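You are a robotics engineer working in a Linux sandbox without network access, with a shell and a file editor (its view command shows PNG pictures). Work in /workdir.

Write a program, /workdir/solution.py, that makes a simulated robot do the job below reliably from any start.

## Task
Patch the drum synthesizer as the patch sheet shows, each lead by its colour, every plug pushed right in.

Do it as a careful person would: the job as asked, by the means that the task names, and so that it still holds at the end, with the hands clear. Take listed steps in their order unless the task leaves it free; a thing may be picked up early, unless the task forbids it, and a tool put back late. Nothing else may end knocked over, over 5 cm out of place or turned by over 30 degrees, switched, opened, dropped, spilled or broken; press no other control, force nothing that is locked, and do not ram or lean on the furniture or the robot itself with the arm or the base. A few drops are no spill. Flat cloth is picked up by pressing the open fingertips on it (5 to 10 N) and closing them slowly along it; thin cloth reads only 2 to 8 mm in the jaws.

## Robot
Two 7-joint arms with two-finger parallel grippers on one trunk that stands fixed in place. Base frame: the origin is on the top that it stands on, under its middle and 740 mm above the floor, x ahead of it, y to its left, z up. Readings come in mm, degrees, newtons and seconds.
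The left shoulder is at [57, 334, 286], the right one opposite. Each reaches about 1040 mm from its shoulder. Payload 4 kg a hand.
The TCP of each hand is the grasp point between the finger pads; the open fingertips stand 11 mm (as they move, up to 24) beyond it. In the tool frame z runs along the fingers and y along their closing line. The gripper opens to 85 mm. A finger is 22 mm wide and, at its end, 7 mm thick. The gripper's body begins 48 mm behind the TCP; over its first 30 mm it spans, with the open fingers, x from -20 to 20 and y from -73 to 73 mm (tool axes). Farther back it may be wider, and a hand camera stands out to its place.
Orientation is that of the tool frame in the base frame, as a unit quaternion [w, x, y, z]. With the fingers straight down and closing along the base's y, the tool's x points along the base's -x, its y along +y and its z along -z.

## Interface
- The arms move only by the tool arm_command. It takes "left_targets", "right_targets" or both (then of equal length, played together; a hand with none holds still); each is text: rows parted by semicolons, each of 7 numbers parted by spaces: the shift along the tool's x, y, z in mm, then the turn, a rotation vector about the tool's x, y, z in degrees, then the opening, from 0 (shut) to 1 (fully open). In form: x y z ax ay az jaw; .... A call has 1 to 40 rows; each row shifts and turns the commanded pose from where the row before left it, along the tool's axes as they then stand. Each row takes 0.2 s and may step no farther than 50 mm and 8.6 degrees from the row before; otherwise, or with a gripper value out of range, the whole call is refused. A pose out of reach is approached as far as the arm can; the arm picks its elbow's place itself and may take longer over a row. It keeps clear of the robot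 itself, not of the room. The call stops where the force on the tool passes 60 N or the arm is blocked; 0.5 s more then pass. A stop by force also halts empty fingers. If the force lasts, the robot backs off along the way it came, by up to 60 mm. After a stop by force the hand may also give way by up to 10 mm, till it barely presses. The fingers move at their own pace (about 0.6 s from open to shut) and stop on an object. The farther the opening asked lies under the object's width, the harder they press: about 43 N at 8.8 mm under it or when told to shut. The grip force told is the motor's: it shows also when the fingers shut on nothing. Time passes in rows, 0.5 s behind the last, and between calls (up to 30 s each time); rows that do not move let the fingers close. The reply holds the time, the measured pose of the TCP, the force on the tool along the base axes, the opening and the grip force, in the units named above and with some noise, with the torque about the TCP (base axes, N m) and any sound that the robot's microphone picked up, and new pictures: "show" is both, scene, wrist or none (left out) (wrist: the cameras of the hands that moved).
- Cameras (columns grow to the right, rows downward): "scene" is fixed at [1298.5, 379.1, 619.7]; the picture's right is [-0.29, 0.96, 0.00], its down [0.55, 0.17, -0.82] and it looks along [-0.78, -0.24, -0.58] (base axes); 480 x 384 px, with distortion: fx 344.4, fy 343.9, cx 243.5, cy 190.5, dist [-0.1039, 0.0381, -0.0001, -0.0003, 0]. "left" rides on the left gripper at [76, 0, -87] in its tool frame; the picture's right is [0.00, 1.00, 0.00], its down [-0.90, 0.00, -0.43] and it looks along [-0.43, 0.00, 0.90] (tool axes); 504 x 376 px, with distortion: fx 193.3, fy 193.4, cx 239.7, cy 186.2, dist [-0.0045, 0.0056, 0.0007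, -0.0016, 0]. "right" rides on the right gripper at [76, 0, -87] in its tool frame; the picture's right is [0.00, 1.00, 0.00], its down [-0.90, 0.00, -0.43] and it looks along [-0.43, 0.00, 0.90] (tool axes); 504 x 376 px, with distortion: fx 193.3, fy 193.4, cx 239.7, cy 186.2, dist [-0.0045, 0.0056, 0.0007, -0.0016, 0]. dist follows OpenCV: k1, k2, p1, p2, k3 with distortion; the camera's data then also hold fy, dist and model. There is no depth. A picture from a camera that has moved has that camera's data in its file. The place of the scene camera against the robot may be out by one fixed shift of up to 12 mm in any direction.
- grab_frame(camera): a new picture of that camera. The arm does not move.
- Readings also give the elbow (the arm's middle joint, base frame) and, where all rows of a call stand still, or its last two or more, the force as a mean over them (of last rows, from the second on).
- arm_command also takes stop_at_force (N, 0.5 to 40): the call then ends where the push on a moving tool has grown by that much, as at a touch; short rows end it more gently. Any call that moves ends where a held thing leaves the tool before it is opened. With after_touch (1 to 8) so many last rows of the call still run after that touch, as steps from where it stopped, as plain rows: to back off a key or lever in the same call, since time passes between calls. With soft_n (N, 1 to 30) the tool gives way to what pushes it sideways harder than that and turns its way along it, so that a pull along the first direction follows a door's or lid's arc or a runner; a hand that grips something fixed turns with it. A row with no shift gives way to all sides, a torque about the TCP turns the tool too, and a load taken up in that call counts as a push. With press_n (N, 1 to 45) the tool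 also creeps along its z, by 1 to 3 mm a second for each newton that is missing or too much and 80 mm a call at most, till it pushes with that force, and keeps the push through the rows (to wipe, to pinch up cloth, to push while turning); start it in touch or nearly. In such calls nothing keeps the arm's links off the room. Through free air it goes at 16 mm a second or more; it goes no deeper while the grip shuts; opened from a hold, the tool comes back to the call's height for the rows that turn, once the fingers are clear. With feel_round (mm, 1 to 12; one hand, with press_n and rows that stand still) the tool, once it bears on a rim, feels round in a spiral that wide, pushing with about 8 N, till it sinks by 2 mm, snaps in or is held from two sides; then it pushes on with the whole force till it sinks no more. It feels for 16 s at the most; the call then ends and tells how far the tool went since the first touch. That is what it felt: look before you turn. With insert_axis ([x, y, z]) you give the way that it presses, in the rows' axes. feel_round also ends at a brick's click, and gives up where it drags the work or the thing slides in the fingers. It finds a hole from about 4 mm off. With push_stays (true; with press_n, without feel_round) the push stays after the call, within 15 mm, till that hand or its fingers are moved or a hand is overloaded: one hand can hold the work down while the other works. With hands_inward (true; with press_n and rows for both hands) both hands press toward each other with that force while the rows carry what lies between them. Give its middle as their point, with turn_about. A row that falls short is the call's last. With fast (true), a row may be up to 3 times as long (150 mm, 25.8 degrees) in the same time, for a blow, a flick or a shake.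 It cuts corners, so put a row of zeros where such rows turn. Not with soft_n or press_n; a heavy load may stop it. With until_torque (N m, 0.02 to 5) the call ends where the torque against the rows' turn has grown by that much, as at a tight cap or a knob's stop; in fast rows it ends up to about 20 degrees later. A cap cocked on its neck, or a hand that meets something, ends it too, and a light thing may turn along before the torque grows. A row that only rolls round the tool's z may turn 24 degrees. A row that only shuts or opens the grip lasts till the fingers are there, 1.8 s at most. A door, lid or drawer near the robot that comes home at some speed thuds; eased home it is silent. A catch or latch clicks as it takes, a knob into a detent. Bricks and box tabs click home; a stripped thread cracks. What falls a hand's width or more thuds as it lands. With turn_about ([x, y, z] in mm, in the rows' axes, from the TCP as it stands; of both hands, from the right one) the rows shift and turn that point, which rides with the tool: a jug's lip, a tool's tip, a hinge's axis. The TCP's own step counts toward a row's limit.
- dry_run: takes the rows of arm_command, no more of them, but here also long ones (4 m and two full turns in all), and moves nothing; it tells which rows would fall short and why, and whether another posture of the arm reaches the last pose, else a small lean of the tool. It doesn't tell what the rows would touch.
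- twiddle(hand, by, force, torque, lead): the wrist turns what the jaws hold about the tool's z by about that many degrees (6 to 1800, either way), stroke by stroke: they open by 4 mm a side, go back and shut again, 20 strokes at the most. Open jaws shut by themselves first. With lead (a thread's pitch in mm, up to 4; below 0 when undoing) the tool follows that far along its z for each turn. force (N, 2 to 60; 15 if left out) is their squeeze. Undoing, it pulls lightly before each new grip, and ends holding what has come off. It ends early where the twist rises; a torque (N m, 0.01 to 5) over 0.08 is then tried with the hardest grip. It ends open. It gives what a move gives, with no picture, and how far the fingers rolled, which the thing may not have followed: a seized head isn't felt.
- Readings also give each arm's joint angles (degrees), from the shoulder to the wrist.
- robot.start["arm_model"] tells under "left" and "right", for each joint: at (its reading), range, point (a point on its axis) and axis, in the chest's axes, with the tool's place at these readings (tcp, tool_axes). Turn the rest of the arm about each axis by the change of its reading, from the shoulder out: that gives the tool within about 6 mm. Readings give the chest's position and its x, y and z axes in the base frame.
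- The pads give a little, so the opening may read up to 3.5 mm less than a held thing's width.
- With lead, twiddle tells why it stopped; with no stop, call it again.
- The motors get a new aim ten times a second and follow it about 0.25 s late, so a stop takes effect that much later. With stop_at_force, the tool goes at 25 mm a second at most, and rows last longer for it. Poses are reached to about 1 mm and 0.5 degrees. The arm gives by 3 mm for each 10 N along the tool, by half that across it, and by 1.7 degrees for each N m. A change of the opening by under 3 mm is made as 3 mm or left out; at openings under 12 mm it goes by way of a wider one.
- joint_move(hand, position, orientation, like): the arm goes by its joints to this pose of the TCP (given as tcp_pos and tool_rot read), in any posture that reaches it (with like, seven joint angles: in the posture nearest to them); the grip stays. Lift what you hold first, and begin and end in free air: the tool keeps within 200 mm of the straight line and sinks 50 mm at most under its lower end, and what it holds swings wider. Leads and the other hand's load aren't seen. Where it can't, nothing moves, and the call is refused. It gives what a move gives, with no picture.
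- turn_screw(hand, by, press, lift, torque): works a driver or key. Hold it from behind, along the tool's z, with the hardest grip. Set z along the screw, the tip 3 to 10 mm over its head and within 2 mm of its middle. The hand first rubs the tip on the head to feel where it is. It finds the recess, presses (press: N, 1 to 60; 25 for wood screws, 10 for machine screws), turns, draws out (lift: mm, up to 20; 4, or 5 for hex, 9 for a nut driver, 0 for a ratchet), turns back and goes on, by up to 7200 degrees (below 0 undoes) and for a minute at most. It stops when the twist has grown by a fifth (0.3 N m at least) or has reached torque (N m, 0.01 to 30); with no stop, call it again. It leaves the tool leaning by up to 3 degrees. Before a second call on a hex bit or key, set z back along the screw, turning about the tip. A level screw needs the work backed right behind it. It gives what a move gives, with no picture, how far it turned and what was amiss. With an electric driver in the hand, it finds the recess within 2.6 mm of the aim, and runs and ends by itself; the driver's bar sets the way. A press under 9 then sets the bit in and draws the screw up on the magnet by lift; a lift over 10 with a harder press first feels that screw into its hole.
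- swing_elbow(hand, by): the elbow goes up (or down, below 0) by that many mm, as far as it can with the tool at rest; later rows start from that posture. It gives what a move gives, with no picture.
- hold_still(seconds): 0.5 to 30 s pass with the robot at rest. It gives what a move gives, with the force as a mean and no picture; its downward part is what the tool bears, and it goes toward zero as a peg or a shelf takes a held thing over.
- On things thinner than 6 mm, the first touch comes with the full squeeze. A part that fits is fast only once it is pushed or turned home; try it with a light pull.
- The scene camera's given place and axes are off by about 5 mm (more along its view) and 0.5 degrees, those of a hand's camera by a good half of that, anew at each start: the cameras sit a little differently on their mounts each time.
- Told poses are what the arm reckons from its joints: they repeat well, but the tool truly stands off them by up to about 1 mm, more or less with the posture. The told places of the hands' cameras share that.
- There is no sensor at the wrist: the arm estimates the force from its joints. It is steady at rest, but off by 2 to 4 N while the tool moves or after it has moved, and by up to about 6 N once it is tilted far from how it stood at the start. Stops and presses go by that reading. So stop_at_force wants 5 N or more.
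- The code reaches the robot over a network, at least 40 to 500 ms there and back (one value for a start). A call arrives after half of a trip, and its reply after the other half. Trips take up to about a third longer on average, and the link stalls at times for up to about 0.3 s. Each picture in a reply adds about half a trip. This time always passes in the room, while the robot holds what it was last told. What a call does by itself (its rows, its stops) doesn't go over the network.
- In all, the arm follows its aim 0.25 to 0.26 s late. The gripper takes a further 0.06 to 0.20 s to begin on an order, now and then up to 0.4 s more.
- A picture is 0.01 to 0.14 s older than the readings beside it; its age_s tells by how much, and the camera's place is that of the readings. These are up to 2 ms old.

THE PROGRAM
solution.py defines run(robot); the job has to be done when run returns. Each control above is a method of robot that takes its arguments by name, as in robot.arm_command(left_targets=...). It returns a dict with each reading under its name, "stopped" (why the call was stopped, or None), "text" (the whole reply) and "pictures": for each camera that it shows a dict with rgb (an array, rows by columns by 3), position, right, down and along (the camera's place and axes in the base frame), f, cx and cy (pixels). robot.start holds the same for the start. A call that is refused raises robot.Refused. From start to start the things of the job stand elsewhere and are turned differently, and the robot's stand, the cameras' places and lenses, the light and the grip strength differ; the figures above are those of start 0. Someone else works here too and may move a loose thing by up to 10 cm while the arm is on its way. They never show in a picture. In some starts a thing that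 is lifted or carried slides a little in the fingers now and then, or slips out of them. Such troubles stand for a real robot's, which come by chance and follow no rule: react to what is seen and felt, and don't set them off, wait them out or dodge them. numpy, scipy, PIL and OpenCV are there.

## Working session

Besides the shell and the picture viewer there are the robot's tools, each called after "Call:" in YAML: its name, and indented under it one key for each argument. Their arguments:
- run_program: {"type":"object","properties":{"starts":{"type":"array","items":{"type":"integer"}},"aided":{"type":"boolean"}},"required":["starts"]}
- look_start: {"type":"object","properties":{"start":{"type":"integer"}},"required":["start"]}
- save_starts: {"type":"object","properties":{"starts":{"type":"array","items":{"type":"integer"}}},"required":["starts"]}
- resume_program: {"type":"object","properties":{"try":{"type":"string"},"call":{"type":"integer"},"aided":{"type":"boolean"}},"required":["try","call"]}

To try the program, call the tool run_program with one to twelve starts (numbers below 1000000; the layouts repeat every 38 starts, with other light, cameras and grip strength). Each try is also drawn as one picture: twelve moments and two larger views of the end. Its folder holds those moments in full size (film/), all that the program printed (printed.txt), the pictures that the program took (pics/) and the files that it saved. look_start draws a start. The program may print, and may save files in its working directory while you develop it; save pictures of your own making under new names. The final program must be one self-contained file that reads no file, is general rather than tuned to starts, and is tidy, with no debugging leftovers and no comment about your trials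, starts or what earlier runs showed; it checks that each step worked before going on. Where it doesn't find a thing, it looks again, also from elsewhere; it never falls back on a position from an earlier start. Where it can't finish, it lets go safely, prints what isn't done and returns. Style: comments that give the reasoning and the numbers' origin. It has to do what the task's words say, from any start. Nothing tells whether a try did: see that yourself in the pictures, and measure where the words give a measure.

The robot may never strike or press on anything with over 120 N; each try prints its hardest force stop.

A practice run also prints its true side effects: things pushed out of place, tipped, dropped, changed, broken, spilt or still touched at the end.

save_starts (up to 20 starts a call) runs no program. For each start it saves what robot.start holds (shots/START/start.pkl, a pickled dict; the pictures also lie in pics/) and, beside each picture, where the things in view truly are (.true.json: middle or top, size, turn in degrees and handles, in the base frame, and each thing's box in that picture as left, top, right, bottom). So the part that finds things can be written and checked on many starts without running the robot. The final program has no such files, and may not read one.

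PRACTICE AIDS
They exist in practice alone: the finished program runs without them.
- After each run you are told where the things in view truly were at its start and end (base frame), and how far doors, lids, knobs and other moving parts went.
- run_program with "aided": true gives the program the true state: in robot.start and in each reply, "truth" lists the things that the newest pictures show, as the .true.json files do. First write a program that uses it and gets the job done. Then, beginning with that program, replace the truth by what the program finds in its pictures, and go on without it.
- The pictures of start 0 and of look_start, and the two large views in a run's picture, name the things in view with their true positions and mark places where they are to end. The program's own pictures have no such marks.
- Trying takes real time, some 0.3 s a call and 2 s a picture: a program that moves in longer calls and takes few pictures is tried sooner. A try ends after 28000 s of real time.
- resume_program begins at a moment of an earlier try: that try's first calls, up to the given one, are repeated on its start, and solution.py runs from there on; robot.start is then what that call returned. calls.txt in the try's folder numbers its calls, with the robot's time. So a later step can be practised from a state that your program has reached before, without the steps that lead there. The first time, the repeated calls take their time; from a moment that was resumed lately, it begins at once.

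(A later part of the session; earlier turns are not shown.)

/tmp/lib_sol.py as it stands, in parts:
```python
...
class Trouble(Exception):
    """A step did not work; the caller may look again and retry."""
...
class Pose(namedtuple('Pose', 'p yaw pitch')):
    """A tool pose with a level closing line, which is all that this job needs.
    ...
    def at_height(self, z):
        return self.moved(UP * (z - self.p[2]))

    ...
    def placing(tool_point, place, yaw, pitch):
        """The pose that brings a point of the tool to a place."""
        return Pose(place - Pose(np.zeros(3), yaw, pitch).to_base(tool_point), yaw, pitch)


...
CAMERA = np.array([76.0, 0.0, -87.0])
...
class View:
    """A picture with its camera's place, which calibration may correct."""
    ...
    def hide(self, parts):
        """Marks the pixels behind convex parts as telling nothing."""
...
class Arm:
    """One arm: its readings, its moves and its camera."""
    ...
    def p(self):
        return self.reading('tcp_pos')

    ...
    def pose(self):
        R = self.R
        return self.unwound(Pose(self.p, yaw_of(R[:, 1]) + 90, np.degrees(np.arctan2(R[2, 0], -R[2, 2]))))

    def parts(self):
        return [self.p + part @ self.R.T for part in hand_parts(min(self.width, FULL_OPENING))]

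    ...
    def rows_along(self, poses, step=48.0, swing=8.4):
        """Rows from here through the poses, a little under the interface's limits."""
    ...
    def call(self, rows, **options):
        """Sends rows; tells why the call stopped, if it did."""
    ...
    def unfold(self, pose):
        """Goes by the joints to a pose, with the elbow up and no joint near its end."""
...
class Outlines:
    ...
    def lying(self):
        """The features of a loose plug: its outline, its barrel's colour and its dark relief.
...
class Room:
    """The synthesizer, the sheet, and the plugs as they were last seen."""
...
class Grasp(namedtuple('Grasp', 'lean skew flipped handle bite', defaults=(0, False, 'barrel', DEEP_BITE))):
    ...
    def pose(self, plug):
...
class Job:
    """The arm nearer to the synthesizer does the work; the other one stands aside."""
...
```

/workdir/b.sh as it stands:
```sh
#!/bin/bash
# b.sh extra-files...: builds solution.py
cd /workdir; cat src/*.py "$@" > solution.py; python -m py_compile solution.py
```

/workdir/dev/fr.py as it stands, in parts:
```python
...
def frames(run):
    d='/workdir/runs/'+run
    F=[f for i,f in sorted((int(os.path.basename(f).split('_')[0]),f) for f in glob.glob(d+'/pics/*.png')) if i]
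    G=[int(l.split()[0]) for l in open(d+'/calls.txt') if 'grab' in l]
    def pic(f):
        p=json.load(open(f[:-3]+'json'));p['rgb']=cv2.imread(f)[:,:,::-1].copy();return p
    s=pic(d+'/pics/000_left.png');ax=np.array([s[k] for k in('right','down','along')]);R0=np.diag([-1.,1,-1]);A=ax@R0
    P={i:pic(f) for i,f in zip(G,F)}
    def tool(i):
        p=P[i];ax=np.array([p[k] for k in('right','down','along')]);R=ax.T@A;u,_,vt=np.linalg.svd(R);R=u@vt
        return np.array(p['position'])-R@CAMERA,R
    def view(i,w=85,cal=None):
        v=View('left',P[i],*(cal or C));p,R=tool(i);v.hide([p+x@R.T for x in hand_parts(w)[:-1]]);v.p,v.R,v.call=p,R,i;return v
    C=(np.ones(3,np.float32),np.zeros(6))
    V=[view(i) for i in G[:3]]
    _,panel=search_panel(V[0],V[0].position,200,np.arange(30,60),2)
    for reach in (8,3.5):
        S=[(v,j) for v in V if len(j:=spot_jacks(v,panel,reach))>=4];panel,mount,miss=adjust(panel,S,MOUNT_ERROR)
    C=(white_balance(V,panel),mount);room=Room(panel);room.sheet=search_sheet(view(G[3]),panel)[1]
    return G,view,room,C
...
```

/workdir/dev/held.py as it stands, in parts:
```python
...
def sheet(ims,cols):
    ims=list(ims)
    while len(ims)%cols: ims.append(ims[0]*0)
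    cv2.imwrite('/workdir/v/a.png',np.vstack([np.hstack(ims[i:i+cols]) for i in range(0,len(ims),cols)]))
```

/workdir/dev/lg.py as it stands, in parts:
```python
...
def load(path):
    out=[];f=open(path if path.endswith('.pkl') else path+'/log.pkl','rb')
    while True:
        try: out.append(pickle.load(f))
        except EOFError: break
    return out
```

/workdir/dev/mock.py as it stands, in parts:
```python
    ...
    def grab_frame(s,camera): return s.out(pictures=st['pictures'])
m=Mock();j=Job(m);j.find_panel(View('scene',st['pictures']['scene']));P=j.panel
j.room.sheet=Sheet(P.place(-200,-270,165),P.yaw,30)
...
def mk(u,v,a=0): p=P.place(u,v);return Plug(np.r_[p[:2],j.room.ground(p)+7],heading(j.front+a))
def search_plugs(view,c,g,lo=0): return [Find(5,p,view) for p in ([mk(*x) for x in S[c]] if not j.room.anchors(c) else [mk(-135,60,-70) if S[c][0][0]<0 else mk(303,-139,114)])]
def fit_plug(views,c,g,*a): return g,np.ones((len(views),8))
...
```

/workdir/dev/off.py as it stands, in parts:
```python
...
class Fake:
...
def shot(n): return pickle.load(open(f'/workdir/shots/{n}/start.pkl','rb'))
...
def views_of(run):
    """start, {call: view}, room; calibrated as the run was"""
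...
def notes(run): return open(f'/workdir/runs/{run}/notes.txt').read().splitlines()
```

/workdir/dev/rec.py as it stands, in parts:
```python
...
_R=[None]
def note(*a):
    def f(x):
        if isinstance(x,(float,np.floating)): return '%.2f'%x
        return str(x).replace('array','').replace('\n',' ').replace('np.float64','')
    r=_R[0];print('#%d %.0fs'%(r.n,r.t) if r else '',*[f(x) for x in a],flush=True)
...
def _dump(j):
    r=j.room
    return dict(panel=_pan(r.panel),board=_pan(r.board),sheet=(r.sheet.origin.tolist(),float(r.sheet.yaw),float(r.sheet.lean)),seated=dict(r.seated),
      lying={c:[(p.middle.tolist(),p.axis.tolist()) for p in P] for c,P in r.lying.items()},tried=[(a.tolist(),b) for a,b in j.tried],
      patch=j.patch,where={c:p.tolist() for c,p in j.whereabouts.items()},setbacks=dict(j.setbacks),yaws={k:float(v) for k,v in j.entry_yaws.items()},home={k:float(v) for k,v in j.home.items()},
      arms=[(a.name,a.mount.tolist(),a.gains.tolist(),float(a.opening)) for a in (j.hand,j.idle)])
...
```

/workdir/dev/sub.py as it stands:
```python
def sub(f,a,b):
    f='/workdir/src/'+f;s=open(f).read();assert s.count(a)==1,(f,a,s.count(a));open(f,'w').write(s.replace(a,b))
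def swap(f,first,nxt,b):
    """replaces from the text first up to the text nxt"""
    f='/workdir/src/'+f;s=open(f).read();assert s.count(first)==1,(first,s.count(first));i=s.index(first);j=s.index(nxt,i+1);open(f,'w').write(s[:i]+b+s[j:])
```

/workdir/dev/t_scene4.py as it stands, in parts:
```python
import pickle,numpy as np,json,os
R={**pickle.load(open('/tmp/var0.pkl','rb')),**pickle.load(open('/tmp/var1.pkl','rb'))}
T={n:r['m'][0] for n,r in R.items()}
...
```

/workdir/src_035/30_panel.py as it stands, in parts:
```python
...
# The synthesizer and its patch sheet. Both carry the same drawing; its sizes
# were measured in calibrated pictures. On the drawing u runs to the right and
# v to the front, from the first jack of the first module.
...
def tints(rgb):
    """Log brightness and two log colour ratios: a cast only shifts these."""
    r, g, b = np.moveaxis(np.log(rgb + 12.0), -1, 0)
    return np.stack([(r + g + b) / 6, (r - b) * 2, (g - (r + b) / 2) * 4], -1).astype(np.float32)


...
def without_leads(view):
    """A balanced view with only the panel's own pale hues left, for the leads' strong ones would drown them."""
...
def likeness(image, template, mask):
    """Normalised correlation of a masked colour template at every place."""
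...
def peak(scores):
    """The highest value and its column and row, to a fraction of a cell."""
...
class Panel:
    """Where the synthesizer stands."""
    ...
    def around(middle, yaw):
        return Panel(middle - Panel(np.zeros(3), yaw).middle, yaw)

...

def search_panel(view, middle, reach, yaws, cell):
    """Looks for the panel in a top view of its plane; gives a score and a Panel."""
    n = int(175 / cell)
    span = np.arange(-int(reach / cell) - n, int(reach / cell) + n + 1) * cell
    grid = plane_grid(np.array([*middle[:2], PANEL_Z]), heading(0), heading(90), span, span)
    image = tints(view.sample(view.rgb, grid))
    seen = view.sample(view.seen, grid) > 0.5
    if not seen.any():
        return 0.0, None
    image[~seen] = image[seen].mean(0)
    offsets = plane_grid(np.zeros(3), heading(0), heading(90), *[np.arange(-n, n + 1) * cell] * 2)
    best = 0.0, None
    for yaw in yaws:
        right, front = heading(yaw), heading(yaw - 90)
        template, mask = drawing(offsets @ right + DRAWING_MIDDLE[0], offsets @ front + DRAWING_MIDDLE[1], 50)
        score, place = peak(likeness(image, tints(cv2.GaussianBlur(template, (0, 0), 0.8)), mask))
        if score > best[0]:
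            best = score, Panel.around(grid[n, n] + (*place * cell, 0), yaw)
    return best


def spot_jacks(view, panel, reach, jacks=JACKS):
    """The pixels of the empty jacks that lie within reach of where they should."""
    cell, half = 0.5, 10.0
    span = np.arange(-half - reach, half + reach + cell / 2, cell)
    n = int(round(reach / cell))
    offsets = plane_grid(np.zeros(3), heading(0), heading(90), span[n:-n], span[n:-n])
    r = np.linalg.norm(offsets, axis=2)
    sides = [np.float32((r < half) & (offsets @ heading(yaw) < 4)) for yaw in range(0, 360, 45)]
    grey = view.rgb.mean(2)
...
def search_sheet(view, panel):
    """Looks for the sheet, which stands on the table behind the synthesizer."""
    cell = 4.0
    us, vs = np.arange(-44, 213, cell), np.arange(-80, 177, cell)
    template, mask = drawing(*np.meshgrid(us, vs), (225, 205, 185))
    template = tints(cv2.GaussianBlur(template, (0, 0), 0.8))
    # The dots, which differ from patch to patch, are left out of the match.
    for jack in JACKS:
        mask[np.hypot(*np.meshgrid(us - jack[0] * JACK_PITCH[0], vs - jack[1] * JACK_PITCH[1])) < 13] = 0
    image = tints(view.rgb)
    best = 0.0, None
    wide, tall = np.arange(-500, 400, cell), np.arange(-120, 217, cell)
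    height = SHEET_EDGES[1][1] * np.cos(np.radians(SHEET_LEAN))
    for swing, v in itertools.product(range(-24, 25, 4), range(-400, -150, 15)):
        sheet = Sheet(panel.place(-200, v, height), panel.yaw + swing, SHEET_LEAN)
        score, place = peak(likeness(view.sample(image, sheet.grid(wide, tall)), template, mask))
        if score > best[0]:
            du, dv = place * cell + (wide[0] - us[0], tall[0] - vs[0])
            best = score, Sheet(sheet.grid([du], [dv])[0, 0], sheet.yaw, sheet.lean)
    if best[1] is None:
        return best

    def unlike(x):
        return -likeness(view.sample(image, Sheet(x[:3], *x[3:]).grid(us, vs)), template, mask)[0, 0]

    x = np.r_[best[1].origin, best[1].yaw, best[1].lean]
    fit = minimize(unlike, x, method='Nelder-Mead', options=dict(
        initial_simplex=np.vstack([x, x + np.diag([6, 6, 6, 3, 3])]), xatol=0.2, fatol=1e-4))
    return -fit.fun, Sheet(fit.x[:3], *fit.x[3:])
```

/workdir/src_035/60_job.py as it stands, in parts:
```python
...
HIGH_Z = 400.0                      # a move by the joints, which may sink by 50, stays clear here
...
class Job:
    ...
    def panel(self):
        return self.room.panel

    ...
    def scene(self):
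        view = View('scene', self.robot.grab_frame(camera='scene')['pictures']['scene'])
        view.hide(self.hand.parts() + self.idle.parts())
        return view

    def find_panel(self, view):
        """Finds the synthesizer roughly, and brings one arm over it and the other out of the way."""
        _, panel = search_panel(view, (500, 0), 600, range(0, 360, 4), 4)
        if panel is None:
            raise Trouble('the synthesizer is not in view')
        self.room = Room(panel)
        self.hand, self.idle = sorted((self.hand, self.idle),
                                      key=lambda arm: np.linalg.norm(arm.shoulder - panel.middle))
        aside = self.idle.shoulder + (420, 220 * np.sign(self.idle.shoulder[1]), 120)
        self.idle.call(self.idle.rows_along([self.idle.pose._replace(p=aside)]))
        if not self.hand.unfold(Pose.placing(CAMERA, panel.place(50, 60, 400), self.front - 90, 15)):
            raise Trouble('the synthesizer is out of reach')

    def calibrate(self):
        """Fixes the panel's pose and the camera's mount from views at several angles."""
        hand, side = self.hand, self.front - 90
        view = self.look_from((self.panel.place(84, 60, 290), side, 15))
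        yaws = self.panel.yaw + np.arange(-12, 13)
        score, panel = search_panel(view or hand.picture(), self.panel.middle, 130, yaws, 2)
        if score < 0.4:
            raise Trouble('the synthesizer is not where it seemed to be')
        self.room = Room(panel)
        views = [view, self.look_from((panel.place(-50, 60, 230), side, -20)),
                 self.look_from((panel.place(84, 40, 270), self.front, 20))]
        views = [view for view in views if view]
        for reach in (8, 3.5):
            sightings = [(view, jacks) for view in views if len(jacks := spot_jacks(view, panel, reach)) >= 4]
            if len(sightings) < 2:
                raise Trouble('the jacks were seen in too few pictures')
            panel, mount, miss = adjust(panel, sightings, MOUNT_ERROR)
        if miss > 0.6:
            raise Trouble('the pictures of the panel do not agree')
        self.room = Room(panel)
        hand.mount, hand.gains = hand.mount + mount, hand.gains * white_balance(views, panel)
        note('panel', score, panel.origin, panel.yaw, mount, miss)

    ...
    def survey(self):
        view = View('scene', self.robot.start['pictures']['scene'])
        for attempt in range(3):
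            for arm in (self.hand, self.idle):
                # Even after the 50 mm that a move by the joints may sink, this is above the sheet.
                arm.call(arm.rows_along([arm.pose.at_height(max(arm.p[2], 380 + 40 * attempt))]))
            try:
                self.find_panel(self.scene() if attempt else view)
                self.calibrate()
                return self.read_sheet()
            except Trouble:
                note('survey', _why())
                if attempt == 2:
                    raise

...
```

```bash
cd /workdir/dev; python - <<'E'
from sub import *
sub('30_panel.py','''    """Looks for the panel in a top view of its plane; gives a score and a Panel."""
''','''    """Looks for the panel in a top view of its plane; gives a score and a Panel.

    Glare washes out the modules' colours, so half of the score goes by brightness alone.
    """
''')
sub('30_panel.py','''        score, place = peak(likeness(image, tints(cv2.GaussianBlur(template, (0, 0), 0.8)), mask))
        if score > best[0]:
            best = score, Panel.around(''','''        template = tints(cv2.GaussianBlur(template, (0, 0), 0.8))
        by_brightness = likeness(2 * image[..., :1], 2 * template[..., :1], mask)
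        score, place = peak((likeness(image, template, mask) + by_brightness) / 2)
        if score > best[0]:
            best = score, Panel.around(''')
E
cat > t_sp.py <<'E'
from fr import *
import sys,os,re
s=open('/workdir/src_035/30_panel.py').read();exec(s[s.index('def search_panel'):s.index('def spot_jacks')].replace('search_panel','search_old'))
if sys.argv[1]=='0':
    R={**pickle.load(open('/tmp/var0.pkl','rb')),**pickle.load(open('/tmp/var1.pkl','rb'))}
    for n in list(range(2000,2030)):
        st=shot(n);o=[]
        for name in('left','right'):
            a=Arm(Fake(st),name,dict(st));v=View(name,st['pictures'][name]);v.hide(a.parts()[:-1]);sc,p=search_panel(v,(500,0),600,range(0,360,4),4)
            o.append('%.2f %s'%(sc,'OK ' if np.linalg.norm(p.middle-R[n]['m'][0][1])<25 else 'bad'))
        print(n,*o,flush=True)
else:
    C=[];A=[]
    for run in [r for r in sorted(os.listdir('/workdir/runs')) if r.startswith('030') and not r.endswith('64')]:
        st,V,room=views_of(run);v=V[list(V)[0]];P=room.panel
        C.append([f(v,P.middle,130,P.yaw+np.arange(-12,13),2)[0] for f in(search_old,search_panel)])
        calls=[int(m[1]) for l in notes(run) if (m:=re.match(r'#(\d+) \S+ +follow \d+ \w+ \[ *(\S+) +(\S+) *\]',l)) and abs(float(m[2]))+abs(float(m[3]))<6]
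        for i in [c for c in calls if c in V][8::2]:
            A.append([np.linalg.norm(f(without_leads(V[i]),P.middle+(30,-20,0),130,P.yaw+np.arange(-40,41,4),3)[1].middle-P.middle)<10 for f in(search_old,search_panel)])
    np.set_printoptions(precision=2);print(np.array(C).T,len(A),np.sum(A,0))
E
export OMP_NUM_THREADS=1; time (timeout 570 python t_sp.py 0 >/tmp/h0.txt & timeout 570 python t_sp.py 1; wait); paste - - - < /tmp/h0.txt
```

```text
[[0.62 0.66 0.67 0.61 0.6  0.67 0.67 0.63 0.65 0.71 0.69]
 [0.66 0.7  0.71 0.68 0.68 0.7  0.71 0.68 0.71 0.73 0.74]] 99 [82 87]
2000 0.66 OK  0.36 OK 	2001 0.71 OK  0.43 OK 	2002 0.60 OK  0.43 OK 
2003 0.64 OK  0.57 OK 	2004 0.55 OK  0.56 OK 	2005 0.69 OK  0.40 OK 
2006 0.68 OK  0.51 OK 	2007 0.66 OK  0.49 OK 	2008 0.73 OK  0.54 OK 
2009 0.68 OK  0.43 OK 	2010 0.68 OK  0.57 OK 	2011 0.65 OK  0.46 OK 
2012 0.52 OK  0.31 bad	2013 0.65 OK  0.36 bad	2014 0.48 OK  0.35 bad
2015 0.61 OK  0.56 OK 	2016 0.69 OK  0.41 bad	2017 0.66 OK  0.42 OK 
2018 0.69 OK  0.52 OK 	2019 0.69 OK  0.34 OK 	2020 0.52 OK  0.43 OK 
2021 0.50 OK  0.34 bad	2022 0.62 OK  0.42 OK 	2023 0.72 OK  0.40 OK 
2024 0.66 OK  0.41 OK 	2025 0.62 OK  0.34 bad	2026 0.64 OK  0.36 bad
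2027 0.71 OK  0.46 OK 	2028 0.68 OK  0.32 bad	2029 0.58 OK  0.33 bad
real	1m44.681s
user	2m55.454s
sys	0m1.848s
```

```bash
cd /workdir/dev; python - <<'E'
from sub import *
swap('60_job.py','    def find_panel','    def calibrate','''    def find_panel(self):
        """Finds the synthesizer roughly, and brings one arm over it and the other out of the way."""
        best = 0.0, None
        for look in (self.scene, self.hand.picture, self.idle.picture):
            best = max(best, search_panel(look(), (500, 0), 600, range(0, 360, 4), 4), key=lambda found: found[0])
            note('rough', best[0], best[1] and best[1].middle)
            # Nothing else scores this much, not even the drawing on the sheet.
            if best[0] > 0.62:
                break
        if (panel := best[1]) is None:
            raise Trouble('the synthesizer is not in view')
        self.room = Room(panel)
        self.hand, self.idle = hand, idle = sorted(
            (self.hand, self.idle), key=lambda arm: np.linalg.norm(arm.shoulder - panel.middle))
        aside = idle.shoulder + (420, 220 * np.sign(idle.shoulder[1]), 120)
        idle.call(idle.rows_along([idle.pose._replace(p=aside)]))
        goal = Pose.placing(CAMERA, panel.place(50, 60, HIGH_Z), self.front - 90, 15)
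        # A long move by the joints may be refused; then the hand goes most of the way straight.
        if not hand.unfold(goal):
            hand.call(hand.rows_along([hand.pose._replace(p=goal.at_height(HIGH_Z).p)]))
            if not hand.unfold(goal):
                raise Trouble('the synthesizer is out of reach')

''')
sub('60_job.py',"""        view = View('scene', self.robot.start['pictures']['scene'])
""","")
sub('60_job.py',"self.find_panel(self.scene() if attempt else view)","self.find_panel()")
E
sed -i "s/j.find_panel(View('scene',st\['pictures'\]\['scene'\]))/j.find_panel()/; s/def search_plugs(view,c,g,lo=0)/def search_plugs(view,c,g,lo=0,perch=0)/" mock.py; python mock.py | tail -1; cat rec.py; cat lim.py
```

```text
12 1074.0444295018915 []


import pickle as _pk, time as _tm, traceback as _tb, base64 as _b64, zlib as _zl
_R=[None]
def note(*a):
    def f(x):
        if isinstance(x,(float,np.floating)): return '%.2f'%x
        return str(x).replace('array','').replace('\n',' ').replace('np.float64','')
    r=_R[0];print('#%d %.0fs'%(r.n,r.t) if r else '',*[f(x) for x in a],flush=True)
def _why():
    import sys;return sys.exc_info()[1]
class _Rec:
    def __init__(s,robot):
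        s._r=robot;s.start=robot.start;s.Refused=robot.Refused;s._f=open('log.pkl','wb');s._put('start',{},robot.start);s.n=0;s.t=0;_R[0]=s
    def _put(s,n,k,r): _pk.dump((n,k,r),s._f);s._f.flush()
    def __getattr__(s,n):
        f=getattr(s._r,n)
        def g(**k):
            s.n+=1
            try: r=f(**k)
            except s.Refused as e: s._put(n,k,{'refused':str(e)});raise
            s.t=r.get('time',s.t);s._put(n,k,r);return r
        return g
def _pan(p): return (p.origin.tolist(),float(p.yaw))
def _dump(j):
    r=j.room
    return dict(panel=_pan(r.panel),board=_pan(r.board),sheet=(r.sheet.origin.tolist(),float(r.sheet.yaw),float(r.sheet.lean)),seated=dict(r.seated),
      lying={c:[(p.middle.tolist(),p.axis.tolist()) for p in P] for c,P in r.lying.items()},tried=[(a.tolist(),b) for a,b in j.tried],
      patch=j.patch,where={c:p.tolist() for c,p in j.whereabouts.items()},setbacks=dict(j.setbacks),yaws={k:float(v) for k,v in j.entry_yaws.items()},home={k:float(v) for k,v in j.home.items()},
      arms=[(a.name,a.mount.tolist(),a.gains.tolist(),float(a.opening)) for a in (j.hand,j.idle)])
def _load(j,d):
    r=j.room=Room(Panel(*d['panel']));r.board=Panel(*d['board']);r.sheet=Sheet(*d['sheet']);r.seated=d['seated']
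    r.lying={c:[Plug(np.array(a),np.array(b)) for a,b in P] for c,P in d['lying'].items()};j.tried=[(np.array(a),b) for a,b in d.get('tried',[])]
    j.patch=d['patch'];j.entry_yaws=d.get('yaws',{k:-140.0 for k in d['seated']});j.whereabouts={c:np.array(p) for c,p in d['where'].items()};j.setbacks.update(d.get('setbacks',{}));j.home=d['home'] if isinstance(d['home'],dict) else {k:-1.0 for k in d['home']}
    for a,(n,m,g,o) in zip((j.hand,j.idle),d['arms']): a.mount=np.array(m);a.gains=np.array(g,np.float32);a.opening=o
_STATE=None
_plug_one=Job.plug_one
def _po(j,colour):
    open('states.txt','a').write('%d %s %r\n'%(_R[0].n,colour,_dump(j)));note('=== step',colour)
    return _plug_one(j,colour)
Job.plug_one=_po
_inspect=Job.inspect
def _in(j,*a):
    open('states.txt','a').write('%d %s %r\n'%(_R[0].n,'inspect',_dump(j)));note('=== inspect')
    return _inspect(j,*a)
Job.inspect=_in
_prep=Job.prepare
Job.prepare=lambda j:_load(j,_STATE) if _STATE else _prep(j)
_run=run
def run(robot):
    np.set_printoptions(precision=1,suppress=True,linewidth=250)
    import sys,io
    out=sys.stdout;sys.stdout=open('notes.txt','w')
    t=_tm.time();c=_tm.process_time()
    try: _run(_Rec(robot))
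    except SystemExit: pass
    except Exception: print(_tb.format_exc())
    finally:
        sys.stdout.close();sys.stdout=out;lines=open('notes.txt').read().splitlines()
        print(sum('TROUBLE' in l for l in lines),'troubles;',' / '.join(l for l in lines if not l.startswith('#'))[-400:],'; real %.0f cpu %.0f'%(_tm.time()-t,_tm.process_time()-c))
_nc=Job.next_colour
Job.next_colour=lambda j:_nc(j) if len(j.room.seated)<2 and sum(j.setbacks.values())<2 else None
```

```bash
cd /workdir; cat > /tmp/lim_survey.py <<'E'
_P={'red': [(0, 0), (1, 0)], 'white': [(0, 1), (2, 3)], 'yellow': [(1, 1), (3, 0)], 'blue': [(1, 2), (2, 0)], 'green': [(2, 1), (3, 1)], 'purple': [(2, 2), (3, 3)]}
def _work(j):
    open('states.txt','a').write('%d %s %r\n'%(_R[0].n,'survey',_dump(j)))
    print('SURVEY',j.patch==_P or j.patch,{c[0]:len(p) for c,p in j.room.lying.items()},j.hand.gains.round(2).tolist());raise SystemExit
Job.work=_work
E
./b.sh dev/rec.py /tmp/lim_survey.py
```

```text
(no output)
```

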